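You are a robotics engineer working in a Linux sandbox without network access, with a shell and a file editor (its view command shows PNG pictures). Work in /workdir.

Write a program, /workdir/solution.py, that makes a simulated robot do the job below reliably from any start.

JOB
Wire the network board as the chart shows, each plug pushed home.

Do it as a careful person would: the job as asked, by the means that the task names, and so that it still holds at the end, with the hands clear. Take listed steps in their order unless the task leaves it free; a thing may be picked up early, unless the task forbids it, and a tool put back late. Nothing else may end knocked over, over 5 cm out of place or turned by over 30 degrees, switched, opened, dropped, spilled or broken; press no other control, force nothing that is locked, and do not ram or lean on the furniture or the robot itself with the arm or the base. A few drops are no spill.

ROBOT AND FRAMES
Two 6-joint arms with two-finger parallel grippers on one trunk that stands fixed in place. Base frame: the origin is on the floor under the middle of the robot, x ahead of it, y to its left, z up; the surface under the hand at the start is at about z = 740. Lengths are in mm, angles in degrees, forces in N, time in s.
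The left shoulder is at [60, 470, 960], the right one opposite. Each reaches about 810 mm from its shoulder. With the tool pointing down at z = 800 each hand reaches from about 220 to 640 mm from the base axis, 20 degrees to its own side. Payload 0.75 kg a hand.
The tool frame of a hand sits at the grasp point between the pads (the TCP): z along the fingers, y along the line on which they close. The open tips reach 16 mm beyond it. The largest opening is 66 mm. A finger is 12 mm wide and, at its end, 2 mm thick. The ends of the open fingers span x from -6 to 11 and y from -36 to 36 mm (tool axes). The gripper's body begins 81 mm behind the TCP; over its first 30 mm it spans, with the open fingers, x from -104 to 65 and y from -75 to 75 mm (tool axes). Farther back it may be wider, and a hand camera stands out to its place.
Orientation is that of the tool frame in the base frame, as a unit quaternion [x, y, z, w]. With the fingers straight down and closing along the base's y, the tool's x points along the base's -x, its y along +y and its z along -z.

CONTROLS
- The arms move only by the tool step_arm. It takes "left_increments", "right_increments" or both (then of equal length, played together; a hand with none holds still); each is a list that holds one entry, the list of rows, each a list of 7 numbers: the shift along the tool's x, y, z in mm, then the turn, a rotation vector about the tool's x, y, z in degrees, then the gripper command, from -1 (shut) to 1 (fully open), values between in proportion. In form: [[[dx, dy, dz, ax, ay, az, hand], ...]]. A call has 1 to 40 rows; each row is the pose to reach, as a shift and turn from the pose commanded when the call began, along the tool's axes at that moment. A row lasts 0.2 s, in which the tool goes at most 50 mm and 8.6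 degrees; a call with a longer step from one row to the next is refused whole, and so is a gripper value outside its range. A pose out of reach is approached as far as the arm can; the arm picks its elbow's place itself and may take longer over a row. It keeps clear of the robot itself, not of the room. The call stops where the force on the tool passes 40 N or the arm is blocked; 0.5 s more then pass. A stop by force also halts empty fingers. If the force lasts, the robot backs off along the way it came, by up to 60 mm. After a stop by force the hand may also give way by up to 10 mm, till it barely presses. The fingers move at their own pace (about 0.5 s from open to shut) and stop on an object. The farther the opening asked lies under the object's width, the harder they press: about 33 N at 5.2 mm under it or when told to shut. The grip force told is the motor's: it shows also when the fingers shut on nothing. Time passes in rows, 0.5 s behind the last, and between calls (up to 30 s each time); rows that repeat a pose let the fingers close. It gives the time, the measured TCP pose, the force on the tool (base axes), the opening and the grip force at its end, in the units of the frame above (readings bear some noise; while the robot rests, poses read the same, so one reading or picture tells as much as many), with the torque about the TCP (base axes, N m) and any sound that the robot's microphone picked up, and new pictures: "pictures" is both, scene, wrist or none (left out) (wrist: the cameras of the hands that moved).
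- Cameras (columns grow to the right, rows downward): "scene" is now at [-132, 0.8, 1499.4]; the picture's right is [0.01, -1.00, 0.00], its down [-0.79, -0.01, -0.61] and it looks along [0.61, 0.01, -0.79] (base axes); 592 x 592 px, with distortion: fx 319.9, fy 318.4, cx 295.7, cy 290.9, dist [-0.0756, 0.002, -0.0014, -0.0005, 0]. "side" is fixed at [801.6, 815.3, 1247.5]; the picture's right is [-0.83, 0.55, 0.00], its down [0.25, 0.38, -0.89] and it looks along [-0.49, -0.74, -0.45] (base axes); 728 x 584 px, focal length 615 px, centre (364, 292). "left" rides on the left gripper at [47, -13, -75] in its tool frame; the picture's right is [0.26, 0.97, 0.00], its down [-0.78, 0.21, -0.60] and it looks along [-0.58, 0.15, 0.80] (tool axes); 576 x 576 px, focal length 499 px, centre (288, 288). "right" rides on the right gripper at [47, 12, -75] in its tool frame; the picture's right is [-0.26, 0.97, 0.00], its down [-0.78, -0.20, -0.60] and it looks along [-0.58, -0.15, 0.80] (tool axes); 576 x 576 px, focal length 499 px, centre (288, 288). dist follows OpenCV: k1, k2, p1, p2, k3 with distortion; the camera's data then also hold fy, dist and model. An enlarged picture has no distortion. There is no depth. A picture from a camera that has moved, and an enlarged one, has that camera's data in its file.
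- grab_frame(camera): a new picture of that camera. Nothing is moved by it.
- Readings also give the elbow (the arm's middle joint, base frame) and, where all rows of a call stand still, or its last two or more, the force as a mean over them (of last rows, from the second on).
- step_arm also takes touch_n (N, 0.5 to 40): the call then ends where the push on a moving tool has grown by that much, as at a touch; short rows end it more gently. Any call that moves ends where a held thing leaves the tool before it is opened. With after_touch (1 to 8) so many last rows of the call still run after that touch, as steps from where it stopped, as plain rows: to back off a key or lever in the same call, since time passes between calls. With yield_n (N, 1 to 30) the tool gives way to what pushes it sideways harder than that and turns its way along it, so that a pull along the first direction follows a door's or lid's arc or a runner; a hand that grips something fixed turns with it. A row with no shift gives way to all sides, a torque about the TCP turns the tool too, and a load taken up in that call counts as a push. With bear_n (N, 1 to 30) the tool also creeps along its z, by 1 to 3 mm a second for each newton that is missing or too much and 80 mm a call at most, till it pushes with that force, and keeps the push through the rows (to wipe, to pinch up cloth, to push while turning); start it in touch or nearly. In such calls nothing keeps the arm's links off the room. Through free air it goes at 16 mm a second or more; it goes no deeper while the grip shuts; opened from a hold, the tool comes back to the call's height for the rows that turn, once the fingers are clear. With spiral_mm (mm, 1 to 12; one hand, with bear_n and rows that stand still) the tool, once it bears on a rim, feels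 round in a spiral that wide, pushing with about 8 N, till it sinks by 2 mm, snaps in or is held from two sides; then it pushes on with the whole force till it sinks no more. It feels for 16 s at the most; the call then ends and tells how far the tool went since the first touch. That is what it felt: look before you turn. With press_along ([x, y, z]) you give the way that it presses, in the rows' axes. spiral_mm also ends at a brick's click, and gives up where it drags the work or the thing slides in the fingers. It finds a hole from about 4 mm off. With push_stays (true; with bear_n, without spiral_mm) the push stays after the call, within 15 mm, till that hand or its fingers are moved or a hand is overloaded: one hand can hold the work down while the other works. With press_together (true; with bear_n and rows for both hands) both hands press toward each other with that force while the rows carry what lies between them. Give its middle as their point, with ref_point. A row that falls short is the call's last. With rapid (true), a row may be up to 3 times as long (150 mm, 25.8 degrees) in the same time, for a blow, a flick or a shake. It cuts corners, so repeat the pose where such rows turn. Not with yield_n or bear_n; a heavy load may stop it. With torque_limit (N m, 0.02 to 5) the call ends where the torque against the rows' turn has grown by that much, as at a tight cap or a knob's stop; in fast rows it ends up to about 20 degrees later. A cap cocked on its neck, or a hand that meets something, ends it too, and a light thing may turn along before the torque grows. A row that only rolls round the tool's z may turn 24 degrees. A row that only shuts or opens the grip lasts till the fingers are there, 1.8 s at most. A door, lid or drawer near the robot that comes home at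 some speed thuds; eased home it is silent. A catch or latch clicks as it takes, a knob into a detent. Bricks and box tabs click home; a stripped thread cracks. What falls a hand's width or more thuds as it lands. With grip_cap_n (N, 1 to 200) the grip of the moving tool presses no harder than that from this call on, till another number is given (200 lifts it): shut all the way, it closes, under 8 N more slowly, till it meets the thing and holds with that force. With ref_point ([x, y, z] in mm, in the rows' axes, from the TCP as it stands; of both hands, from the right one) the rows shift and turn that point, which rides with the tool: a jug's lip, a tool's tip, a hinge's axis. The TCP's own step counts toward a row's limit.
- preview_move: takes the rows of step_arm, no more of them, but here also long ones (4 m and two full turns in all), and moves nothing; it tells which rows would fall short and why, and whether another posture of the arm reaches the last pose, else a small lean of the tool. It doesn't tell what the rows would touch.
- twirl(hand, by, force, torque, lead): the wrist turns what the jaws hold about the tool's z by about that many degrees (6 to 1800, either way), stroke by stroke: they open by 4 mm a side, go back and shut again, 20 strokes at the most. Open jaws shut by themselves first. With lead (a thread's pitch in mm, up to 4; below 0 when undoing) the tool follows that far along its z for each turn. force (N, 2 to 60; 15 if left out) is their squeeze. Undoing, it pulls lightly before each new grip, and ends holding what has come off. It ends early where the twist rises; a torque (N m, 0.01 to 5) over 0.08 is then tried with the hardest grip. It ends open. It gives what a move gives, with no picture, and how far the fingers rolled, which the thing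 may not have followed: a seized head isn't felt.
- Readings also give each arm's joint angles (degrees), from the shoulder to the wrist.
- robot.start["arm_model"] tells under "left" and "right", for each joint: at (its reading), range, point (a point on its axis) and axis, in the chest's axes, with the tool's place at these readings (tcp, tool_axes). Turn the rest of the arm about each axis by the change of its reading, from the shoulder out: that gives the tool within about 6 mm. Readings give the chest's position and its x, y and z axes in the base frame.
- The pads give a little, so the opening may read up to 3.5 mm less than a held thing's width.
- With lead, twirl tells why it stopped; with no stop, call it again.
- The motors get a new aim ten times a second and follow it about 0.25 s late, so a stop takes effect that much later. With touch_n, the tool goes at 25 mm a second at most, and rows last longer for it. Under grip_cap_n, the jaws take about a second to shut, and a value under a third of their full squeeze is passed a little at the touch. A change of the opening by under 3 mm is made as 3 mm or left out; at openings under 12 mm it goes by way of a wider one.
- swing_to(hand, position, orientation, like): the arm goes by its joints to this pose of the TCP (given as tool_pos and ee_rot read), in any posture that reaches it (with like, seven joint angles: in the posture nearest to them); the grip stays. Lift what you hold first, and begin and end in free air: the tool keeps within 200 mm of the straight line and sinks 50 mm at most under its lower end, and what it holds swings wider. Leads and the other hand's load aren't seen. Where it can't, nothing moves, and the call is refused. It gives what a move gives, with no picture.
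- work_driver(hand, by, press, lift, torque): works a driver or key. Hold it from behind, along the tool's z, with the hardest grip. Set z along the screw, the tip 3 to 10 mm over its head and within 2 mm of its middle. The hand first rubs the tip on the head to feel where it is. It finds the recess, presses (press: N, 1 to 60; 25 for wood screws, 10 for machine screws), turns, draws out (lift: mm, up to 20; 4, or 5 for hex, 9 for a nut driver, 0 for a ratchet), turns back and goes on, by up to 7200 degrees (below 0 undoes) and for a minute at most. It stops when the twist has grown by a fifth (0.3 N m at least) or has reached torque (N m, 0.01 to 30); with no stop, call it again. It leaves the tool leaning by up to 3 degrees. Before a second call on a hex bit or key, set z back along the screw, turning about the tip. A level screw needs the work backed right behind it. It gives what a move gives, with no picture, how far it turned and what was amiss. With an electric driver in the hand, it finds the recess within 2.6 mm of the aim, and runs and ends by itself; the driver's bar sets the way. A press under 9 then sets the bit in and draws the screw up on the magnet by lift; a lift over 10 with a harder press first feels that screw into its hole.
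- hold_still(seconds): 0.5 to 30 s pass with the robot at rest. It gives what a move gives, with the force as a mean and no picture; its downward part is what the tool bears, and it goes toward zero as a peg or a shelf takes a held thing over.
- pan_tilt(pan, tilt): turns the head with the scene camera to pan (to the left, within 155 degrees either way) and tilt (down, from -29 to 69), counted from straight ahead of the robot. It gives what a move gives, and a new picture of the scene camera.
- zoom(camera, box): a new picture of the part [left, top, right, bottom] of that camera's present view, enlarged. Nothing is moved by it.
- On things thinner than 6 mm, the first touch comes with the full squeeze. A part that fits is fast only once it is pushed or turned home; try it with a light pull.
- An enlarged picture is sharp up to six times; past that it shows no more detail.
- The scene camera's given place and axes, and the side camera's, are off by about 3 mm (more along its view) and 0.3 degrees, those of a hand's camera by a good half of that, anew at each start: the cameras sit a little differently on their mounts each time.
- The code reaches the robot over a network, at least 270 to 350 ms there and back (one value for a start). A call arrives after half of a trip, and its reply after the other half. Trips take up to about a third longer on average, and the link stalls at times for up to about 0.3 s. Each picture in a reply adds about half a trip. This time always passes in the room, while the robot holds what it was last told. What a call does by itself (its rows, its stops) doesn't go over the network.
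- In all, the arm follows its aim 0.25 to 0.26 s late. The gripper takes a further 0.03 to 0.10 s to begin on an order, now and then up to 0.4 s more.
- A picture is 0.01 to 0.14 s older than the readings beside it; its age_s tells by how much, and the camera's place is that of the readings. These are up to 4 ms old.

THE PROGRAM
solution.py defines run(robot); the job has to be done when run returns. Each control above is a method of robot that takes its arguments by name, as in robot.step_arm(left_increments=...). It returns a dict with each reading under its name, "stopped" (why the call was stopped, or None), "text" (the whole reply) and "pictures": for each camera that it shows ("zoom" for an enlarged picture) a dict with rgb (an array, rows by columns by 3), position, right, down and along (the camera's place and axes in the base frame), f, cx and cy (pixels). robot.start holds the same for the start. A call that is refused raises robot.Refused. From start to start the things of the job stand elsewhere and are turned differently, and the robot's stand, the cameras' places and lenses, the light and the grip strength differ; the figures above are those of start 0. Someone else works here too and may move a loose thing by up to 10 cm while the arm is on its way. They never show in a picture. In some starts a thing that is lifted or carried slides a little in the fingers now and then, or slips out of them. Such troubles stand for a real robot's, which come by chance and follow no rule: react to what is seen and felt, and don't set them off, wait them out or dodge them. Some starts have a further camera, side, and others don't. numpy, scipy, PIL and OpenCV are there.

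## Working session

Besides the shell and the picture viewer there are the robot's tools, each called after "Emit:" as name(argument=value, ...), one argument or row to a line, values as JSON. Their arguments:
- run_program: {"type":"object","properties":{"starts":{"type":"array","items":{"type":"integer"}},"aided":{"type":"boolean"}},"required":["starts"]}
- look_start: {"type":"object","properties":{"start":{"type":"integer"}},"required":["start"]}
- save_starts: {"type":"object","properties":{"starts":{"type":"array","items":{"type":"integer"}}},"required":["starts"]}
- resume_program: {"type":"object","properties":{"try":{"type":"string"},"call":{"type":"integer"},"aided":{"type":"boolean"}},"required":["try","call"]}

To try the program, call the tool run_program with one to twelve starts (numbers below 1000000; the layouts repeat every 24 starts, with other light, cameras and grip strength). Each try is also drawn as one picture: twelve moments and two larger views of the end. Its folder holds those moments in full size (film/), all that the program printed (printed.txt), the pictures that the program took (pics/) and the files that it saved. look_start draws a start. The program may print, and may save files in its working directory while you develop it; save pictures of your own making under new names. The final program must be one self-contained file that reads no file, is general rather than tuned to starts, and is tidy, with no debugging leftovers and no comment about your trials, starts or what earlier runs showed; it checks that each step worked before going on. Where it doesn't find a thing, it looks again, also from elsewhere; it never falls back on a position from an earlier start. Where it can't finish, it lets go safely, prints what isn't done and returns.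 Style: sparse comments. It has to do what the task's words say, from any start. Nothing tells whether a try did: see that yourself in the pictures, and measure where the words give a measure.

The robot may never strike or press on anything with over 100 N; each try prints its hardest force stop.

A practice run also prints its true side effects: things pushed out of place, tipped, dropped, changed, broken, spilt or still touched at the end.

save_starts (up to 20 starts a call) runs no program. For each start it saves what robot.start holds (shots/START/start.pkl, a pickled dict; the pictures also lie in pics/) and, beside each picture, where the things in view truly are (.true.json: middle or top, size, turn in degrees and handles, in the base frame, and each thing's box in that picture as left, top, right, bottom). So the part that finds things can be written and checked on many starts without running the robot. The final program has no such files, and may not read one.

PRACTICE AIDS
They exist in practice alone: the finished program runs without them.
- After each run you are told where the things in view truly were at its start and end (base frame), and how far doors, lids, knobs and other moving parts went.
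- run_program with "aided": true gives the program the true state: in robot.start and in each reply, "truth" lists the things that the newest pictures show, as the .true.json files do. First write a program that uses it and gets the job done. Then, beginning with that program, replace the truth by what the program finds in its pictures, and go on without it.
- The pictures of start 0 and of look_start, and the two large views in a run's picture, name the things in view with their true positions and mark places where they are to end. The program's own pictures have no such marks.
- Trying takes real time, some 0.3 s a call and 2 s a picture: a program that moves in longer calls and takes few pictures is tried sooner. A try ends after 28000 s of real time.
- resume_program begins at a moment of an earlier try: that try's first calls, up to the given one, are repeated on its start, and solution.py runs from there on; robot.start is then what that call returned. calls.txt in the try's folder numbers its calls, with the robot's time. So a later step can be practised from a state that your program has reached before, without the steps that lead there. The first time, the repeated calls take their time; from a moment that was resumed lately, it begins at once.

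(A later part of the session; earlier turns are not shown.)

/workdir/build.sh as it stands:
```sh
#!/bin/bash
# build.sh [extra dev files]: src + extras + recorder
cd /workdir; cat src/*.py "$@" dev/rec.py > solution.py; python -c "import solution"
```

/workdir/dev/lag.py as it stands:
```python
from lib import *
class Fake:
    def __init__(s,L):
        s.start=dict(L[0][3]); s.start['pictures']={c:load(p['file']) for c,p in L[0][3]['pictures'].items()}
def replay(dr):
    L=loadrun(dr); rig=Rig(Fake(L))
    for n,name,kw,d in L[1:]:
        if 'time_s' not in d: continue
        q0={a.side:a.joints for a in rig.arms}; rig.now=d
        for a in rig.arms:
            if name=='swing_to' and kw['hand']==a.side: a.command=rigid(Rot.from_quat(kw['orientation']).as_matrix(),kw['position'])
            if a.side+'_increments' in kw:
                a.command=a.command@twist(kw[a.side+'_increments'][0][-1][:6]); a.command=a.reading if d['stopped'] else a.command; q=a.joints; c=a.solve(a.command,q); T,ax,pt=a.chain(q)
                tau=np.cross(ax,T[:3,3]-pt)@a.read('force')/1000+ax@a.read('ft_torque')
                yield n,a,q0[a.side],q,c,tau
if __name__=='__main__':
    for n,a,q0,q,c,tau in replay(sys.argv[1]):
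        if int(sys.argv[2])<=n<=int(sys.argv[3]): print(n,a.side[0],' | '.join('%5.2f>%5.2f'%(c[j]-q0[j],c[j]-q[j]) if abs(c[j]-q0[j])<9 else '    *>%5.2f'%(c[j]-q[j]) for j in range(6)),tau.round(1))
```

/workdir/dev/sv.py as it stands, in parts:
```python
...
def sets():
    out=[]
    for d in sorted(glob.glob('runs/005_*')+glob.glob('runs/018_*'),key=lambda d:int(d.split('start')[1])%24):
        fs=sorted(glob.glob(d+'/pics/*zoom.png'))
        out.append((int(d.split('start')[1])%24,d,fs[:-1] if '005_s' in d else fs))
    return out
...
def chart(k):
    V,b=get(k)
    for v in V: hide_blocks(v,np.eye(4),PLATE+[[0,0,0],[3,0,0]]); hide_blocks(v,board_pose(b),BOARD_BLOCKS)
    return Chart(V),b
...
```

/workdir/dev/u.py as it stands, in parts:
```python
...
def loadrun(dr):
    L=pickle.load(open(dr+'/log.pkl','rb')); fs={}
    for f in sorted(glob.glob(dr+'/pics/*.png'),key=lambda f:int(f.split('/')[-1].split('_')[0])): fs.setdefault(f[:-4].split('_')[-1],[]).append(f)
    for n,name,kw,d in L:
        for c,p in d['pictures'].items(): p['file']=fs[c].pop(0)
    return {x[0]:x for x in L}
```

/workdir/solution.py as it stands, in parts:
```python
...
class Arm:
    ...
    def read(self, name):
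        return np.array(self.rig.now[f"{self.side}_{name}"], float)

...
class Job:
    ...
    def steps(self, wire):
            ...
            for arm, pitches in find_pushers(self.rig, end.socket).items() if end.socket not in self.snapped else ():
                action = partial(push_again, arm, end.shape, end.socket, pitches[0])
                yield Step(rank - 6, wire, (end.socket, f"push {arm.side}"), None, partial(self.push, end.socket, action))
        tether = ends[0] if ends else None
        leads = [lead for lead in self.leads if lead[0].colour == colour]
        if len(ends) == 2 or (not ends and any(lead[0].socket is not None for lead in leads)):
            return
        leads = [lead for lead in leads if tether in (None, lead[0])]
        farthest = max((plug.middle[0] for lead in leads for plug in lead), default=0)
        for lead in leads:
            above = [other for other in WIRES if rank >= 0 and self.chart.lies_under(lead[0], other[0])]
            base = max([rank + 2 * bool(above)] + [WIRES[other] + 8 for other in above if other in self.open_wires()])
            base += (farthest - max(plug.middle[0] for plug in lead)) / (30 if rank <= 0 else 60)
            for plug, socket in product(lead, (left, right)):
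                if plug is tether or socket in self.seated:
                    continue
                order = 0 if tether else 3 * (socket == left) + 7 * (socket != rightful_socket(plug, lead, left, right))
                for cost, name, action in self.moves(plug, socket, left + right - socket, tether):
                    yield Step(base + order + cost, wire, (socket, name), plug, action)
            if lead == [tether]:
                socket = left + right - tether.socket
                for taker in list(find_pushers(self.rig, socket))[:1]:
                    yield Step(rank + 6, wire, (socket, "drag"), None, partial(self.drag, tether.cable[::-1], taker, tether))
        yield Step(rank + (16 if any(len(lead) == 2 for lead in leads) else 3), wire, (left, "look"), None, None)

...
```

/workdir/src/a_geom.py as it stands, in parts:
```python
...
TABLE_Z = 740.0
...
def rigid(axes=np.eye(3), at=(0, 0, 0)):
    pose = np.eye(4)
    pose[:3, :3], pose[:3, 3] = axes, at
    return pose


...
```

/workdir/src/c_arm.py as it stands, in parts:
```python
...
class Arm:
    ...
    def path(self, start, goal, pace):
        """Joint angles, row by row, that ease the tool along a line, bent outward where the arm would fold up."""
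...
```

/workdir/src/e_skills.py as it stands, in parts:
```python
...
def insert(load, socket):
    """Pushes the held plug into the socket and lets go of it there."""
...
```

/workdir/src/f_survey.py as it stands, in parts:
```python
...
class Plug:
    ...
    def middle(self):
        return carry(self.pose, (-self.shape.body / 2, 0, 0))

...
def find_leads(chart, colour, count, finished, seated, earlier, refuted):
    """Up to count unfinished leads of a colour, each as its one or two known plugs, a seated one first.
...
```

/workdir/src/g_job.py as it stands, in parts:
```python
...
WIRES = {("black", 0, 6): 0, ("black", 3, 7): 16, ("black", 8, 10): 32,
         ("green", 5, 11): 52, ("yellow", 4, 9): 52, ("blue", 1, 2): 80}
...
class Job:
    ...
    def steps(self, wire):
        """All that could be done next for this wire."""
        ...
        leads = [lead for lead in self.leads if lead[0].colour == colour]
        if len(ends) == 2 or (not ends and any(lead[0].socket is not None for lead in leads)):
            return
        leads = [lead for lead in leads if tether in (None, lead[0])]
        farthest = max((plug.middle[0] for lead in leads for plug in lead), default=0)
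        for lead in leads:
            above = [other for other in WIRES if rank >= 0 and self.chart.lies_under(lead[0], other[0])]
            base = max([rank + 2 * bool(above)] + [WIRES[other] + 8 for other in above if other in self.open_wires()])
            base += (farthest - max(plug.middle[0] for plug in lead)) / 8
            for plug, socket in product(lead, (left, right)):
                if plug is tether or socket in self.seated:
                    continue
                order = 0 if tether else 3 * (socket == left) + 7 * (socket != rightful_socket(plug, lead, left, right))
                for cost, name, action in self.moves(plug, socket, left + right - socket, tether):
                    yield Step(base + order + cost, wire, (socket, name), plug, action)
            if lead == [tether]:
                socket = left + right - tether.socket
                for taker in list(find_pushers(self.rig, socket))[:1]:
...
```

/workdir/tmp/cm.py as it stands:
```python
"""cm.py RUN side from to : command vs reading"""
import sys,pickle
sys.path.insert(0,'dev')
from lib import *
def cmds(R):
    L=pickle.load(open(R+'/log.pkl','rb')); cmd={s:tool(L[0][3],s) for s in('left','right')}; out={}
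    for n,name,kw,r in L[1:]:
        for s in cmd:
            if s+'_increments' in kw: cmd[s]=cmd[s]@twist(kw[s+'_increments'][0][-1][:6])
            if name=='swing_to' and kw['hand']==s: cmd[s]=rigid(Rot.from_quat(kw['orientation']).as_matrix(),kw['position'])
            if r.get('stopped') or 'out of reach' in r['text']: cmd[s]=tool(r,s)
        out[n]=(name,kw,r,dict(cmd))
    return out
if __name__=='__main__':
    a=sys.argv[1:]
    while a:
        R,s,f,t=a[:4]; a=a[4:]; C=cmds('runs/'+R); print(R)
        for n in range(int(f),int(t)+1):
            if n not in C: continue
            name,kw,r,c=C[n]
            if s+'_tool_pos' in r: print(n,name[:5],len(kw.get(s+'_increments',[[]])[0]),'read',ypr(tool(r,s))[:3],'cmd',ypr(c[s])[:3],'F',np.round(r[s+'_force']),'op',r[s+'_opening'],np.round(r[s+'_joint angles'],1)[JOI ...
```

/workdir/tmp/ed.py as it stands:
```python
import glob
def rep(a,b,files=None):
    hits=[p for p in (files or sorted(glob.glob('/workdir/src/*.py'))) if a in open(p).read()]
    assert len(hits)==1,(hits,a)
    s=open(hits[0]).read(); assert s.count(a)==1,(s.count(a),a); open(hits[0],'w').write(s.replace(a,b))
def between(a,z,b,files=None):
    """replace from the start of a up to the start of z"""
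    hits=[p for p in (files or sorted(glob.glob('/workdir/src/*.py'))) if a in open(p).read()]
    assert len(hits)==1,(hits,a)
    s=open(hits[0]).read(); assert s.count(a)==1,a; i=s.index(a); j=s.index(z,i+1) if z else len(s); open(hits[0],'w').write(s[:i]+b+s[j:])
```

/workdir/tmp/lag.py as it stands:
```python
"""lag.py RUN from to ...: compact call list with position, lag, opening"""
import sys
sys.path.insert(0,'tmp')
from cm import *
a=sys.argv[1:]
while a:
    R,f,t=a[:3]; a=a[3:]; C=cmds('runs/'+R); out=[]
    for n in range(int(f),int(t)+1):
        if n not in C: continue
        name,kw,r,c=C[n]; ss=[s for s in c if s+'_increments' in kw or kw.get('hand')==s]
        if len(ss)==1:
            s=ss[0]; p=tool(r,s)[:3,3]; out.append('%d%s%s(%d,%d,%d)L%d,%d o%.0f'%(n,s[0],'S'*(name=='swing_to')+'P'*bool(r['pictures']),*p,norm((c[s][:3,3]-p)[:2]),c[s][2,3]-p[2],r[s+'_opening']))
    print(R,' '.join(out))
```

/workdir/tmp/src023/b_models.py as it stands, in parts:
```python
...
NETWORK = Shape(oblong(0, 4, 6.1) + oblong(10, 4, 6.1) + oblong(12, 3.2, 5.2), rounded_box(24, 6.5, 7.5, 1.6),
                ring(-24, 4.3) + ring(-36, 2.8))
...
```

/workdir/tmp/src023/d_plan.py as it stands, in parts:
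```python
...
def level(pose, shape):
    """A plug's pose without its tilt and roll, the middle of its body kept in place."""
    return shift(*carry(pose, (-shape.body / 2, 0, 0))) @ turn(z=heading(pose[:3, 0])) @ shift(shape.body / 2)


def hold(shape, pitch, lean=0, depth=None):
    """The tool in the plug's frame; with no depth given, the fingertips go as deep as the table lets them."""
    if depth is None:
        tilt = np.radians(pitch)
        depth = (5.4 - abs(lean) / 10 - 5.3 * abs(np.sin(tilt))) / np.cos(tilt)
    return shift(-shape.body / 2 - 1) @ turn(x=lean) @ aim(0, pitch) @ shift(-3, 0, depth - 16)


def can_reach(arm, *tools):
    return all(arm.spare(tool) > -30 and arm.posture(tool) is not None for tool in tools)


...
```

```bash
cd /workdir && cat > tmp/c5.py <<'E'
import sys,time; sys.path.insert(0,'dev')
from sv import *
import importlib.util as iu; sp=iu.spec_from_file_location('lg','dev/lag.py'); m=iu.module_from_spec(sp); sp.loader.exec_module(m); Fake=m.Fake
for k in range(int(sys.argv[1]),24,2):
    t=time.time(); C,b=chart(k); n,d,_=sets()[k]; J=Job(Fake(list(loadrun(d).values()))); J.rig.state[12:]=b; J.chart=C
    J.leads=[l for c in C.layers for l in find_leads(C,c,3 if c=='black' else 1,[],[],[],[])]
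    best=[min(J.steps(w),key=lambda s:s.cost) for w in list(WIRES)[:1]+list(WIRES)[3:]]; o=[]
    for s in best:
        h=''
        if s.plug is not None and s.plug.shape is NETWORK and s.name[1]!='drag':
            A=s.action.args; arm=[a for a in A if isinstance(a,Arm)][0]; pitch,lean=(A[4:6] if s.name[1][:2]=='pl' else A[2:4])
            T=level(s.plug.pose,NETWORK)@hold(NETWORK,pitch,lean); x,y,_=T[:3,3]
            tops=[rigid(T[:3,:3],(a,min(y+140,500),TABLE_Z+hh)) for hh in (300,250,200) for a in (np.clip(x,340,420),420,470)]
            ok=[t for t in tops if can_reach(arm,t)]; h=' h%d,%d'%(ok[0][0,3],ok[0][2,3]-TABLE_Z) if ok else ' NOHOIST'
        o.append('%d%s%.0f(%s)%s'%(s.name[0],s.name[1][:4],s.cost-WIRES[s.wire],s.plug and '%d,%d'%tuple(s.plug.middle[:2]),h))
    print(k,' '.join(o),'far %d'%max(p.middle[0] for l in J.leads for p in l if p.colour=='black'),flush=True)
E
(python tmp/c5.py 0 > tmp/o0 2>&1 & python tmp/c5.py 1 > tmp/o1 2>&1; wait); sort -n tmp/o0 tmp/o1
```

```text
0 6plug1(437,-161) 11tow8(282,383) h340,300 9tow8(386,373) h384,300 2plug2(476,405) h420,300 far 437
1 6plug3(464,-134) 11tow8(280,324) h340,300 4look16(None) 2pull8(438,288) h420,300 far 464
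2 6plug1(444,-164) 11tow8(293,297) h340,300 9tow8(377,357) h377,300 2plug1(457,387) h420,300 far 444
3 6plug1(457,-219) 11tow8(286,332) h340,300 9tow8(367,275) h365,300 2plug2(462,404) h420,300 far 457
4 6plug0(449,-214) 11tow0(284,361) h340,300 9tow0(372,391) h372,300 2plug2(430,306) h420,300 far 449
5 6plug1(453,-186) 11tow0(285,407) h340,300 9tow0(382,406) h382,300 2plug3(486,417) h420,300 far 453
6 6plug2(448,-137) 11tow8(304,398) h340,300 9tow13(367,263) h365,300 2plug4(462,410) h420,300 far 448
7 6plug2(471,-183) 11tow0(291,303) h340,300 4plug3(333,234) h340,300 2plug2(446,367) h420,300 far 471
8 0tow3(402,-214) 11tow0(283,381) h340,300 9tow0(369,250) h368,300 2plug0(442,387) h420,300 far 437
9 6plug2(439,-124) 11tow8(282,404) h340,300 9tow9(371,376) h371,300 2plug1(444,383) h420,300 far 439
10 6plug2(440,-190) 11tow0(301,393) h340,300 9tow0(366,323) h366,300 2plug0(436,400) h420,300 far 440
11 6plug2(457,-219) 11tow0(286,341) h340,300 9tow0(390,347) h390,300 2plug9(453,340) h420,300 far 457
12 6plug2(385,-170) 5look3(None) 9tow8(331,360) h340,300 2plug0(439,359) h420,300 far 385
13 6plug2(426,-158) 11tow0(274,302) h340,300 9tow0(365,346) h365,300 2plug0(456,377) h420,300 far 426
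14 6plug1(463,-44) 11tow8(298,276) h340,300 9tow0(375,377) h374,300 2plug0(450,415) h420,300 far 463
15 6plug1(441,-173) 5look16(None) 4look16(None) 2plug2(456,371) h420,300 far 441
16 6plug0(438,-193) 11tow0(289,357) h340,300 9tow0(381,380) h382,300 2plug1(498,377) h420,300 far 438
17 6plug1(452,-173) 11tow8(296,401) h340,300 9tow8(377,396) h376,300 2plug0(485,403) h420,300 far 452
18 6plug1(463,-196) 11tow8(290,371) h340,300 4look16(None) 2plug2(474,404) h420,300 far 463
19 6plug1(435,-183) 11tow0(273,350) h340,300 9tow0(364,338) h364,300 2plug0(443,374) h420,300 far 435
20 6plug2(436,-135) 11tow8(285,316) h340,300 9tow0(373,394) h372,300 2plug1(448,393) h420,300 far 436
21 6drag9(558,461) 5look3(None) 9tow0(320,283) h340,300 2plug1(439,338) h420,300 far 558
22 6tow2(507,-215) 11tow9(341,364) h343,300 9tow8(428,397) h420,300 2plug2(515,390) h420,300 far 507
23 6plug1(465,-237) 11tow0(285,360) h340,300 9tow0(376,398) h375,300 2plug1(464,376) h420,300 far 465
```

```bash
cd /workdir && cat > tmp/p14.py <<'E'
from ed import *
rep('''        farthest = max((plug.middle[0] for lead in leads for plug in lead), default=0)
''','''        farthest = max((plug.middle[0] for lead in leads if len(lead) == 2 for plug in lead), default=0)
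''')
rep('''            base += (farthest - max(plug.middle[0] for plug in lead)) / 8
''','''            base += abs(farthest - max(plug.middle[0] for plug in lead)) / 8 if farthest else 0
''')
rep("(16 if any(len(lead) == 2 for lead in leads) else 3)","(18 if farthest else 3)")
E
PYTHONPATH=tmp python tmp/p14.py; ./build.sh && python -c "import ast;ast.parse(open('solution.py').read())" && rm -rf tmp/src024 && cp -r src tmp/src024
```

```text
(no output)
```

Emit:
run_program(
  starts=[97,99,100,102,103,104,106,107,108,114,117,118],
)

```text
start 97: the program ran to its end; ended at 2447 s after 950 calls; force stops 0; side effects: none; picture: runs/024_start97/film.png
truly, at the start (base frame, mm): network board middle [591.0, 61.0, 815.0], turned -91.0 degrees; blue network lead middle [404.0, 162.0, 745.0]; network plug middle [411.0, 292.0, 748.0], turned -99.0 degrees; network plug middle [435.0, 291.0, 747.0], turned 13.0 degrees; yellow network lead middle [372.0, 247.0, 749.0]; network plug middle [344.0, 377.0, 747.0], turned 34.0 degrees; network plug middle [383.0, 381.0, 747.0], turned -17.0 degrees; green network lead middle [330.0, 207.0, 754.0]; network plug middle [244.0, 309.0, 748.0], turned 117.0 degrees; network plug middle [278.0, 329.0, 747.0], turned 47.0 degrees; black power lead middle [337.0, -278.0, 743.0]; power plug middle [323.0, -148.0, 745.0], turned 0.0 degrees; power plug middle [363.0, -148.0, 745.0], turned 0.0 degrees; black power lead middle [258.0, -232.0, 743.0]; power plug middle [234.0, -104.0, 745.0], turned 4.0 degrees; power plug middle [274.0, -101.0, 745.0], turned 5.0 degrees
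truly, at the end (base frame, mm): network board middle [550.0, 63.0, 815.0], turned -89.0 degrees; blue network lead middle [355.0, 272.0, 777.0]; network plug middle [467.0, 238.0, 774.0], turned 93.0 degrees; network plug middle [466.0, 312.0, 774.0], turned -88.0 degrees; yellow network lead middle [430.0, -10.0, 783.0]; network plug middle [473.0, -111.0, 774.0], turned -87.0 degrees; network plug middle [469.0, 156.0, 774.0], turned -87.0 degrees; green network lead middle [428.0, -60.0, 770.0]; network plug middle [476.0, -227.0, 774.0], turned 92.0 degrees; network plug middle [467.0, 114.0, 774.0], turned 94.0 degrees; black power lead middle [348.0, 91.0, 754.0]; power plug middle [467.0, 198.0, 774.0], turned -86.0 degrees; power plug middle [469.0, 2.0, 774.0], turned -72.0 degrees; black power lead middle [345.0, -91.0, 751.0]; power plug middle [471.0, -40.0, 773.0], turned -86.0 degrees; power plug middle [473.0, -154.0, 773.0], turned -84.0 degrees
trying again: the fingers missed the cable
trying again: the lead has caught on something
12 of 12 plugs are home

start 99: the program ran to its end; ended at 1855 s after 671 calls; force stops 0; side effects: nb yellow a on the floor; nb yellow b on the floor; nb board was pushed out of place; picture: runs/024_start99/film.png
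truly, at the start (base frame, mm): network board middle [576.0, 62.0, 815.0], turned -87.0 degrees; blue network lead middle [429.0, 270.0, 751.0]; network plug middle [417.0, 402.0, 747.0], turned 28.0 degrees; network plug middle [457.0, 401.0, 747.0], turned 23.0 degrees; yellow network lead middle [311.0, 151.0, 746.0]; network plug middle [326.0, 283.0, 747.0], turned -42.0 degrees; network plug middle [364.0, 274.0, 747.0], turned 4.0 degrees; green network lead middle [261.0, 199.0, 749.0]; network plug middle [243.0, 330.0, 748.0], turned 31.0 degrees; network plug middle [283.0, 331.0, 747.0], turned 24.0 degrees; black power lead middle [345.0, -278.0, 744.0]; power plug middle [324.0, -148.0, 745.0], turned 1.0 degrees; power plug middle [364.0, -148.0, 745.0], turned 1.0 degrees; black power lead middle [318.0, -334.0, 743.0]; power plug middle [249.0, -223.0, 745.0], turned 25.0 degrees; power plug middle [286.0, -206.0, 745.0], turned 25.0 degrees
truly, at the end (base frame, mm): network board middle [440.0, -124.0, 815.0], turned -57.0 degrees; blue network lead middle [326.0, 272.0, 745.0]; network plug middle [386.0, 390.0, 750.0], turned -26.0 degrees; network plug middle [403.0, 377.0, 750.0], turned -28.0 degrees; yellow network lead middle [225.0, 318.0, 6.0]; network plug middle [169.0, 444.0, 7.0], turned 60.0 degrees; network plug middle [158.0, 411.0, 8.0], turned 41.0 degrees; green network lead middle [221.0, -230.0, 706.0]; network plug middle [197.0, -249.0, 522.0], turned 74.0 degrees; network plug middle [344.0, -124.0, 774.0], turned -55.0 degrees; black power lead middle [251.0, -203.0, 753.0]; power plug middle [298.0, -55.0, 774.0], turned -54.0 degrees; power plug middle [405.0, -218.0, 774.0], turned 80.0 degrees; black power lead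 middle [378.0, -311.0, 757.0]; power plug middle [427.0, -254.0, 774.0], turned -59.0 degrees; power plug middle [489.0, -349.0, 774.0], turned 118.0 degrees
trying again: the fingers missed the cable
trying again: the fingers missed the cable
trying again: the board is not seen
trying again: the board is not seen
trying again: the board is not seen
trying again: the board is not seen
trying again: the board is not seen
trying again: the board is not seen
trying again: the board is not seen
trying again: the board is not seen
not done: the green lead from router LAN 2 to hub LAN
not done: the yellow lead from router LAN 1 to drive LAN
not done: the blue lead from modem LAN to router WAN
7 of 12 plugs are home

start 100: the program ran to its end; ended at 2229 s after 857 calls; force stops 0; side effects: none; picture: runs/024_start100/film.png
truly, at the start (base frame, mm): network board middle [584.0, -21.0, 815.0], turned -92.0 degrees; blue network lead middle [412.0, 175.0, 745.0]; network plug middle [392.0, 306.0, 747.0], turned -13.0 degrees; network plug middle [432.0, 306.0, 747.0], turned 22.0 degrees; yellow network lead middle [364.0, 257.0, 753.0]; network plug middle [333.0, 386.0, 747.0], turned 38.0 degrees; network plug middle [372.0, 391.0, 747.0], turned 17.0 degrees; green network lead middle [289.0, 228.0, 751.0]; network plug middle [246.0, 353.0, 748.0], turned 41.0 degrees; network plug middle [285.0, 361.0, 747.0], turned 33.0 degrees; black power lead middle [347.0, -276.0, 743.0]; power plug middle [324.0, -148.0, 745.0], turned 4.0 degrees; power plug middle [364.0, -145.0, 745.0], turned 4.0 degrees; black power lead middle [263.0, -236.0, 743.0]; power plug middle [245.0, -107.0, 745.0], turned 2.0 degrees; power plug middle [285.0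, -106.0, 745.0], turned 2.0 degrees
truly, at the end (base frame, mm): network board middle [584.0, -21.0, 815.0], turned -92.0 degrees; blue network lead middle [383.0, 192.0, 758.0]; network plug middle [514.0, 231.0, 774.0], turned -92.0 degrees; network plug middle [511.0, 158.0, 774.0], turned 89.0 degrees; yellow network lead middle [388.0, -53.0, 764.0]; network plug middle [508.0, 76.0, 774.0], turned -90.0 degrees; network plug middle [499.0, -190.0, 774.0], turned -93.0 degrees; green network lead middle [439.0, -145.0, 768.0]; network plug middle [494.0, -307.0, 774.0], turned -93.0 degrees; network plug middle [507.0, 34.0, 774.0], turned -90.0 degrees; black power lead middle [383.0, 19.0, 754.0]; power plug middle [508.0, 117.0, 774.0], turned -89.0 degrees; black power lead middle [372.0, -174.0, 749.0]; power plug middle [499.0, -120.0, 773.0], turned -90.0 degrees; power plug middle [495.0, -234.0, 773.0], turned -87.0 degrees; black power lead middle [406.0, 119.0, 754.0]
trying again: the fingers do not hold the plug's body
trying again: the plug does not lie as it was seen
12 of 12 plugs are home

start 102: the program ran to its end; ended at 1664 s after 600 calls; force stops 0; side effects: nb yellow a on the floor; nb yellow b on the floor; picture: runs/024_start102/film.png
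truly, at the start (base frame, mm): network board middle [560.0, -21.0, 815.0], turned -89.0 degrees; blue network lead middle [455.0, 275.0, 744.0]; network plug middle [418.0, 402.0, 747.0], turned 43.0 degrees; network plug middle [457.0, 409.0, 747.0], turned 46.0 degrees; yellow network lead middle [311.0, 142.0, 752.0]; network plug middle [328.0, 272.0, 748.0], turned -11.0 degrees; network plug middle [367.0, 264.0, 747.0], turned 9.0 degrees; green network lead middle [328.0, 266.0, 745.0]; network plug middle [265.0, 384.0, 747.0], turned 11.0 degrees; network plug middle [303.0, 398.0, 747.0], turned 45.0 degrees; black power lead middle [337.0, -278.0, 743.0]; power plug middle [323.0, -148.0, 745.0], turned 0.0 degrees; power plug middle [363.0, -148.0, 745.0], turned 0.0 degrees; black power lead middle [242.0, -284.0, 743.0]; power plug middle [250.0, -154.0, 745.0], turned -10.0 degrees; power plug middle [289.0, -161.0, 745.0], turned -10.0 degrees
truly, at the end (base frame, mm): network board middle [560.0, -22.0, 815.0], turned -89.0 degrees; blue network lead middle [380.0, 227.0, 762.0]; network plug middle [476.0, 227.0, 774.0], turned -88.0 degrees; network plug middle [476.0, 154.0, 774.0], turned 91.0 degrees; yellow network lead middle [337.0, -49.0, 12.0]; network plug middle [233.0, -177.0, 7.0], turned 147.0 degrees; network plug middle [324.0, 104.0, 8.0], turned -127.0 degrees; green network lead middle [202.0, -60.0, 525.0]; network plug middle [202.0, -50.0, 282.0], turned 28.0 degrees; network plug middle [215.0, -58.0, 762.0], turned -12.0 degrees; black power lead middle [356.0, 7.0, 755.0]; power plug middle [476.0, 113.0, 774.0], turned -87.0 degrees; power plug middle [480.0, -83.0, 774.0], turned -87.0 degrees; black power lead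 middle [354.0, -188.0, 755.0]; power plug middle [480.0, -125.0, 774.0], turned -87.0 degrees; power plug middle [483.0, -239.0, 774.0], turned -85.0 degrees
trying again: the plug does not lie as it was seen
trying again: there is no room for the hand at the plug
not done: the green lead from router LAN 2 to hub LAN
not done: the yellow lead from router LAN 1 to drive LAN
8 of 12 plugs are home

start 103: the program ran to its end; ended at 3852 s after 1245 calls; force stops 0; side effects: none; picture: runs/024_start103/film.png
truly, at the start (base frame, mm): network board middle [580.0, -76.0, 815.0], turned -89.0 degrees; blue network lead middle [400.0, 241.0, 745.0]; network plug middle [404.0, 374.0, 747.0], turned -15.0 degrees; network plug middle [443.0, 368.0, 747.0], turned 9.0 degrees; yellow network lead middle [393.0, 120.0, 750.0]; network plug middle [331.0, 237.0, 748.0], turned 50.0 degrees; network plug middle [367.0, 251.0, 748.0], turned 21.0 degrees; green network lead middle [232.0, 184.0, 751.0]; network plug middle [252.0, 315.0, 747.0], turned 14.0 degrees; network plug middle [290.0, 304.0, 747.0], turned 7.0 degrees; black power lead middle [337.0, -328.0, 743.0]; power plug middle [323.0, -198.0, 745.0], turned 0.0 degrees; power plug middle [363.0, -198.0, 745.0], turned 0.0 degrees; black power lead middle [270.0, -224.0, 743.0]; power plug middle [233.0, -99.0, 745.0], turned 10.0 degrees; power plug middle [273.0, -92.0, 745.0], turned 10.0 degrees
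truly, at the end (base frame, mm): network board middle [580.0, -76.0, 815.0], turned -89.0 degrees; blue network lead middle [400.0, 241.0, 745.0]; network plug middle [404.0, 374.0, 747.0], turned -15.0 degrees; network plug middle [443.0, 368.0, 747.0], turned 9.0 degrees; yellow network lead middle [392.0, 119.0, 746.0]; network plug middle [327.0, 235.0, 751.0], turned 34.0 degrees; network plug middle [367.0, 251.0, 748.0], turned 21.0 degrees; green network lead middle [285.0, -45.0, 722.0]; network plug middle [186.0, -53.0, 552.0], turned -11.0 degrees; network plug middle [500.0, -24.0, 774.0], turned -88.0 degrees; black power lead middle [377.0, -47.0, 755.0]; power plug middle [497.0, 59.0, 774.0], turned 54.0 degrees; power plug middle [500.0, -137.0, 774.0], turned -87.0 degrees; black power lead middle [373.0, -240.0, 755.0]; power plug middle [500.0, -179.0, 774.0], turned -88.0 degrees; power plug middle [501.0, -293.0, 774.0], turned -86.0 degrees
not done: the green lead from router LAN 2 to hub LAN
not done: the yellow lead from router LAN 1 to drive LAN
not done: the blue lead from modem LAN to router WAN
7 of 12 plugs are home

start 104: the program ran to its end; ended at 1978 s after 662 calls; force stops 0; side effects: none; picture: runs/024_start104/film.png
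truly, at the start (base frame, mm): network board middle [575.0, 40.0, 815.0], turned -94.0 degrees; blue network lead middle [470.0, 261.0, 744.0]; network plug middle [407.0, 378.0, 747.0], turned 57.0 degrees; network plug middle [445.0, 392.0, 747.0], turned 57.0 degrees; yellow network lead middle [344.0, 126.0, 750.0]; network plug middle [334.0, 258.0, 748.0], turned 25.0 degrees; network plug middle [374.0, 256.0, 747.0], turned 21.0 degrees; green network lead middle [270.0, 252.0, 751.0]; network plug middle [246.0, 382.0, 748.0], turned 33.0 degrees; network plug middle [286.0, 385.0, 747.0], turned 26.0 degrees; black power lead middle [330.0, -268.0, 743.0]; power plug middle [322.0, -137.0, 745.0], turned -3.0 degrees; power plug middle [362.0, -139.0, 745.0], turned -3.0 degrees; black power lead middle [246.0, -261.0, 743.0]; power plug middle [242.0, -131.0, 745.0], turned -4.0 degrees; power plug middle [282.0, -134.0, 745.0], turned -4.0 degrees
truly, at the end (base frame, mm): network board middle [492.0, -50.0, 815.0], turned -77.0 degrees; blue network lead middle [372.0, 183.0, 743.0]; network plug middle [317.0, 303.0, 747.0], turned 46.0 degrees; network plug middle [333.0, 305.0, 749.0], turned 101.0 degrees; yellow network lead middle [322.0, 118.0, 748.0]; network plug middle [317.0, 255.0, 747.0], turned 1.0 degrees; network plug middle [334.0, 240.0, 747.0], turned 10.0 degrees; green network lead middle [267.0, -120.0, 779.0]; network plug middle [171.0, -173.0, 669.0], turned 172.0 degrees; network plug middle [402.0, -18.0, 774.0], turned -74.0 degrees; black power lead middle [285.0, -61.0, 755.0]; power plug middle [381.0, 63.0, 774.0], turned -74.0 degrees; power plug middle [427.0, -127.0, 774.0], turned -73.0 degrees; black power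 lead middle [325.0, -246.0, 755.0]; power plug middle [437.0, -168.0, 774.0], turned -76.0 degrees; power plug middle [463.0, -279.0, 774.0], turned -74.0 degrees
trying again: the fingers missed the cable
trying again: the fingers missed the cable
trying again: the fingers missed the cable
trying again: there is no room for the hand at the plug
trying again: the plug does not lie as it was seen
trying again: the plug is not where it was seen
trying again: the plug is not where it was seen
trying again: the plug does not lie as it was seen
trying again: the plug is not where it was seen
trying again: there is no room for the hand at the plug
not done: the green lead from router LAN 2 to hub LAN
not done: the yellow lead from router LAN 1 to drive LAN
not done: the blue lead from modem LAN to router WAN
7 of 12 plugs are home

start 106: the program ran to its end; ended at 2153 s after 869 calls; force stops 0; side effects: none; picture: runs/024_start106/film.png
truly, at the start (base frame, mm): network board middle [573.0, 53.0, 815.0], turned -95.0 degrees; blue network lead middle [448.0, 267.0, 751.0]; network plug middle [400.0, 389.0, 747.0], turned 44.0 degrees; network plug middle [438.0, 400.0, 747.0], turned 39.0 degrees; yellow network lead middle [349.0, 192.0, 750.0]; network plug middle [330.0, 324.0, 747.0], turned 28.0 degrees; network plug middle [370.0, 323.0, 747.0], turned 21.0 degrees; green network lead middle [247.0, 271.0, 751.0]; network plug middle [267.0, 402.0, 748.0], turned 14.0 degrees; network plug middle [305.0, 391.0, 747.0], turned 7.0 degrees; black power lead middle [333.0, -303.0, 744.0]; power plug middle [324.0, -173.0, 745.0], turned 0.0 degrees; power plug middle [363.0, -174.0, 745.0], turned -1.0 degrees; black power lead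 middle [337.0, -288.0, 743.0]; power plug middle [249.0, -192.0, 745.0], turned 37.0 degrees; power plug middle [281.0, -168.0, 745.0], turned 36.0 degrees
truly, at the end (base frame, mm): network board middle [582.0, 53.0, 815.0], turned -93.0 degrees; blue network lead middle [385.0, 278.0, 764.0]; network plug middle [515.0, 306.0, 774.0], turned -92.0 degrees; network plug middle [511.0, 233.0, 774.0], turned 88.0 degrees; yellow network lead middle [425.0, 16.0, 767.0]; network plug middle [508.0, 151.0, 774.0], turned 89.0 degrees; network plug middle [495.0, -115.0, 774.0], turned -92.0 degrees; green network lead middle [450.0, -63.0, 765.0]; network plug middle [505.0, 109.0, 774.0], turned 90.0 degrees; network plug middle [490.0, -232.0, 774.0], turned -94.0 degrees; black power lead middle [387.0, 86.0, 753.0]; power plug middle [508.0, 192.0, 774.0], turned -91.0 degrees; power plug middle [499.0, -3.0, 773.0], turned -79.0 degrees; black power lead middle [460.0, -83.0, 763.0]; power plug middle [496.0, -46.0, 774.0], turned 99.0 degrees; power plug middle [491.0, -159.0, 774.0], turned 89.0 degrees
12 of 12 plugs are home

start 107: the program ran to its end; ended at 1974 s after 764 calls; force stops 1, the hardest at 40 N; side effects: none; picture: runs/024_start107/film.png
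truly, at the start (base frame, mm): network board middle [575.0, -58.0, 815.0], turned -89.0 degrees; blue network lead middle [418.0, 209.0, 744.0]; network plug middle [452.0, 337.0, 747.0], turned -47.0 degrees; network plug middle [489.0, 322.0, 747.0], turned -3.0 degrees; yellow network lead middle [376.0, 213.0, 750.0]; network plug middle [349.0, 342.0, 747.0], turned 36.0 degrees; network plug middle [388.0, 345.0, 747.0], turned 10.0 degrees; green network lead middle [257.0, 209.0, 751.0]; network plug middle [246.0, 341.0, 747.0], turned 27.0 degrees; network plug middle [286.0, 339.0, 747.0], turned 20.0 degrees; black power lead middle [339.0, -327.0, 743.0]; power plug middle [324.0, -196.0, 745.0], turned 0.0 degrees; power plug middle [364.0, -196.0, 745.0], turned 0.0 degrees; black power lead middle [334.0, -344.0, 744.0]; power plug middle [251.0, -244.0, 745.0], turned 33.0 degrees; power plug middle [285.0, -222.0, 745.0], turned 33.0 degrees
truly, at the end (base frame, mm): network board middle [576.0, -58.0, 815.0], turned -89.0 degrees; blue network lead middle [369.0, 175.0, 769.0]; network plug middle [495.0, 118.0, 774.0], turned 90.0 degrees; network plug middle [494.0, 191.0, 774.0], turned 91.0 degrees; yellow network lead middle [420.0, -104.0, 766.0]; network plug middle [496.0, 35.0, 774.0], turned 92.0 degrees; network plug middle [499.0, -231.0, 774.0], turned -88.0 degrees; green network lead middle [299.0, -119.0, 22.0]; network plug middle [189.0, -99.0, 60.0], turned 82.0 degrees; network plug middle [189.0, -23.0, 53.0], turned 55.0 degrees; black power lead middle [420.0, -72.0, 754.0]; power plug middle [493.0, 77.0, 774.0], turned -87.0 degrees; power plug middle [495.0, -119.0, 774.0], turned -86.0 degrees; black power lead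 middle [430.0, -279.0, 752.0]; power plug middle [498.0, -275.0, 774.0], turned -89.0 degrees; power plug middle [496.0, -161.0, 774.0], turned -83.0 degrees
trying again: stopped in row 8 (left hand): the force on the tool passed its limit at 40 N (the readings are from after the stop); the commanded pose is now the measured one
trying again: the fingers missed the cable
not done: the green lead from router LAN 2 to hub LAN
10 of 12 plugs are home

start 108: the program ran to its end; ended at 2532 s after 1001 calls; force stops 0; side effects: none; picture: runs/024_start108/film.png
truly, at the start (base frame, mm): network board middle [522.0, -46.0, 815.0], turned -95.0 degrees; blue network lead middle [414.0, 223.0, 751.0]; network plug middle [395.0, 353.0, 747.0], turned 31.0 degrees; network plug middle [435.0, 355.0, 747.0], turned 27.0 degrees; yellow network lead middle [322.0, 222.0, 746.0]; network plug middle [286.0, 349.0, 747.0], turned 39.0 degrees; network plug middle [326.0, 355.0, 747.0], turned 25.0 degrees; green network lead middle [287.0, 166.0, 751.0]; network plug middle [206.0, 272.0, 748.0], turned 109.0 degrees; network plug middle [242.0, 290.0, 747.0], turned 40.0 degrees; black power lead middle [283.0, -328.0, 744.0]; power plug middle [267.0, -198.0, 745.0], turned 6.0 degrees; power plug middle [314.0, -198.0, 745.0], turned 1.0 degrees; black power lead middle [283.0, -242.0, 743.0]; power plug middle [197.0, -142.0, 745.0], turned 33.0 degrees; power plug middle [231.0, -120.0, 745.0], turned 34.0 degrees
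truly, at the end (base frame, mm): network board middle [517.0, -57.0, 815.0], turned -94.0 degrees; blue network lead middle [323.0, 178.0, 765.0]; network plug middle [454.0, 198.0, 774.0], turned -94.0 degrees; network plug middle [449.0, 125.0, 774.0], turned 86.0 degrees; yellow network lead middle [357.0, -88.0, 775.0]; network plug middle [444.0, 42.0, 774.0], turned -91.0 degrees; network plug middle [427.0, -223.0, 774.0], turned -95.0 degrees; green network lead middle [362.0, -168.0, 766.0]; network plug middle [419.0, -340.0, 774.0], turned 87.0 degrees; network plug middle [441.0, 1.0, 774.0], turned 89.0 degrees; black power lead middle [323.0, -37.0, 753.0]; power plug middle [445.0, 84.0, 774.0], turned -91.0 degrees; power plug middle [432.0, -111.0, 774.0], turned -89.0 degrees; black power lead middle [302.0, -194.0, 750.0]; power plug middle [429.0, -153.0, 773.0], turned -80.0 degrees; power plug middle [422.0, -267.0, 774.0], turned 83.0 degrees
trying again: the lead has caught on something
trying again: the left arm cannot reach [303. 163. 799.]
trying again: the fingers missed the cable
trying again: the lead has caught on something
12 of 12 plugs are home

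start 114: the program ran to its end; ended at 2787 s after 1038 calls; force stops 0; side effects: none; picture: runs/024_start114/film.png
truly, at the start (base frame, mm): network board middle [587.0, 27.0, 815.0], turned -90.0 degrees; blue network lead middle [400.0, 294.0, 745.0]; network plug middle [435.0, 422.0, 747.0], turned -41.0 degrees; network plug middle [472.0, 405.0, 747.0], turned 1.0 degrees; yellow network lead middle [336.0, 247.0, 747.0]; network plug middle [330.0, 379.0, 748.0], turned 25.0 degrees; network plug middle [370.0, 376.0, 747.0], turned 13.0 degrees; green network lead middle [292.0, 242.0, 754.0]; network plug middle [250.0, 368.0, 747.0], turned 42.0 degrees; network plug middle [289.0, 375.0, 747.0], turned 22.0 degrees; black power lead middle [340.0, -278.0, 743.0]; power plug middle [324.0, -148.0, 745.0], turned 1.0 degrees; power plug middle [364.0, -148.0, 745.0], turned 1.0 degrees; black power lead middle [285.0, -252.0, 743.0]; power plug middle [249.0, -127.0, 745.0], turned 11.0 degrees; power plug middle [289.0, -120.0, 745.0], turned 12.0 degrees
truly, at the end (base frame, mm): network board middle [587.0, 27.0, 815.0], turned -90.0 degrees; blue network lead middle [380.0, 224.0, 756.0]; network plug middle [507.0, 277.0, 774.0], turned -89.0 degrees; network plug middle [508.0, 204.0, 774.0], turned 91.0 degrees; yellow network lead middle [438.0, -35.0, 775.0]; network plug middle [508.0, 121.0, 774.0], turned 93.0 degrees; network plug middle [509.0, -146.0, 774.0], turned -88.0 degrees; green network lead middle [438.0, -112.0, 760.0]; network plug middle [509.0, -262.0, 774.0], turned -90.0 degrees; network plug middle [508.0, 79.0, 774.0], turned -87.0 degrees; black power lead middle [432.0, 19.0, 756.0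]; power plug middle [507.0, -33.0, 774.0], turned 71.0 degrees; power plug middle [506.0, 162.0, 774.0], turned -86.0 degrees; black power lead middle [478.0, -96.0, 751.0]; power plug middle [507.0, -189.0, 774.0], turned -87.0 degrees; power plug middle [507.0, -76.0, 774.0], turned -86.0 degrees
trying again: the fingers missed the cable
trying again: a pose was out of reach
trying again: a pose was out of reach
trying again: there is no room for the hand at the plug
trying again: the plug does not lie as it was seen
trying again: the plug does not lie as it was seen
trying again: the fingers do not hold the plug's body
12 of 12 plugs are home

start 117: the program ran to its end; ended at 2308 s after 810 calls; force stops 1, the hardest at 42 N; side effects: none; picture: runs/024_start117/film.png
truly, at the start (base frame, mm): network board middle [551.0, -82.0, 815.0], turned -91.0 degrees; blue network lead middle [427.0, 202.0, 751.0]; network plug middle [397.0, 331.0, 747.0], turned 36.0 degrees; network plug middle [436.0, 336.0, 747.0], turned 30.0 degrees; yellow network lead middle [279.0, 154.0, 750.0]; network plug middle [279.0, 286.0, 748.0], turned 22.0 degrees; network plug middle [318.0, 282.0, 747.0], turned 16.0 degrees; green network lead middle [227.0, 133.0, 750.0]; network plug middle [189.0, 260.0, 748.0], turned 39.0 degrees; network plug middle [228.0, 267.0, 747.0], turned 33.0 degrees; black power lead middle [287.0, -328.0, 743.0]; power plug middle [275.0, -198.0, 745.0], turned 1.0 degrees; power plug middle [314.0, -198.0, 745.0], turned 0.0 degrees; black power lead middle [231.0, -255.0, 743.0]; power plug middle [186.0, -133.0, 745.0], turned 15.0 degrees; power plug middle [224.0, -123.0, 745.0], turned 15.0 degrees
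truly, at the end (base frame, mm): network board middle [551.0, -82.0, 815.0], turned -91.0 degrees; blue network lead middle [427.0, 202.0, 750.0]; network plug middle [397.0, 331.0, 748.0], turned 96.0 degrees; network plug middle [436.0, 336.0, 747.0], turned 28.0 degrees; yellow network lead middle [410.0, -120.0, 761.0]; network plug middle [468.0, -253.0, 774.0], turned -91.0 degrees; network plug middle [474.0, 14.0, 774.0], turned 90.0 degrees; green network lead middle [251.0, -66.0, 745.0]; network plug middle [122.0, -76.0, 591.0], turned -33.0 degrees; network plug middle [473.0, -28.0, 774.0], turned -91.0 degrees; black power lead middle [413.0, -108.0, 760.0]; power plug middle [473.0, 55.0, 774.0], turned -86.0 degrees; power plug middle [469.0, -140.0, 774.0], turned -84.0 degrees; black power lead middle [440.0, -248.0, 754.0]; power plug middle [468.0, -182.0, 774.0], turned -92.0 degrees; power plug middle [465.0, -297.0, 774.0], turned -88.0 degrees
trying again: stopped in row 5 (right hand): the force on the tool passed its limit at 42 N (the readings are from after the stop); the commanded pose is now the measured one
trying again: a pose was out of reach
trying again: there is no room for the hand at the plug
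trying again: the plug does not lie as it was seen
trying again: the fingers missed the cable
trying again: the fingers missed the cable
trying again: the fingers missed the cable
trying again: the fingers missed the cable
trying again: the fingers missed the cable
trying again: the fingers missed the cable
not done: the green lead from router LAN 2 to hub LAN
not done: the blue lead from modem LAN to router WAN
9 of 12 plugs are home

start 118: the program ran to its end; ended at 1888 s after 706 calls; force stops 1, the hardest at 40 N; side effects: none; picture: runs/024_start118/film.png
truly, at the start (base frame, mm): network board middle [631.0, 67.0, 815.0], turned -92.0 degrees; blue network lead middle [462.0, 277.0, 744.0]; network plug middle [478.0, 409.0, 747.0], turned 10.0 degrees; network plug middle [517.0, 398.0, 747.0], turned 5.0 degrees; yellow network lead middle [379.0, 281.0, 749.0]; network plug middle [389.0, 414.0, 747.0], turned -19.0 degrees; network plug middle [428.0, 405.0, 747.0], turned 9.0 degrees; green network lead middle [371.0, 245.0, 756.0]; network plug middle [305.0, 359.0, 747.0], turned 50.0 degrees; network plug middle [342.0, 375.0, 748.0], turned 78.0 degrees; black power lead middle [387.0, -278.0, 743.0]; power plug middle [373.0, -148.0, 745.0], turned 0.0 degrees; power plug middle [413.0, -148.0, 745.0], turned 0.0 degrees; black power lead middle [358.0, -137.0, 743.0]; power plug middle [304.0, -18.0, 745.0], turned 19.0 degrees; power plug middle [342.0, -5.0, 745.0], turned 19.0 degrees
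truly, at the end (base frame, mm): network board middle [565.0, 91.0, 823.0], turned -86.0 degrees; blue network lead middle [447.0, 276.0, 744.0]; network plug middle [464.0, 411.0, 747.0], turned 23.0 degrees; network plug middle [481.0, 398.0, 747.0], turned 161.0 degrees; yellow network lead middle [427.0, 72.0, 787.0]; network plug middle [477.0, 182.0, 784.0], turned 91.0 degrees; network plug middle [497.0, -85.0, 777.0], turned 95.0 degrees; green network lead middle [384.0, 89.0, 757.0]; network plug middle [299.0, -10.0, 748.0], turned 150.0 degrees; network plug middle [431.0, 177.0, 759.0], turned 142.0 degrees; black power lead middle [365.0, 106.0, 756.0]; power plug middle [475.0, 222.0, 784.0], turned -80.0 degrees; power plug middle [488.0, 27.0, 779.0], turned 85.0 degrees; black power lead middle [428.0, -126.0, 755.0]; power plug middle [490.0, -16.0, 779.0], turned 88.0 degrees; power plug middle [498.0, -128.0, 777.0], turned -91.0 degrees
trying again: stopped in row 1 (right hand): the force on the tool passed its limit at 40 N (the readings are from after the stop); the commanded pose is now the measured one
trying again: the lead has caught on something
trying again: the lead has caught on something
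trying again: the plug does not lie as it was seen
trying again: the lead has caught on something
trying again: the lead has caught on something
trying again: the fingers missed the cable
trying again: the plug does not lie as it was seen
trying again: the plug does not lie as it was seen
trying again: the plug does not lie as it was seen
not done: the green lead from router LAN 2 to hub LAN
not done: the blue lead from modem LAN to router WAN
8 of 12 plugs are home
```

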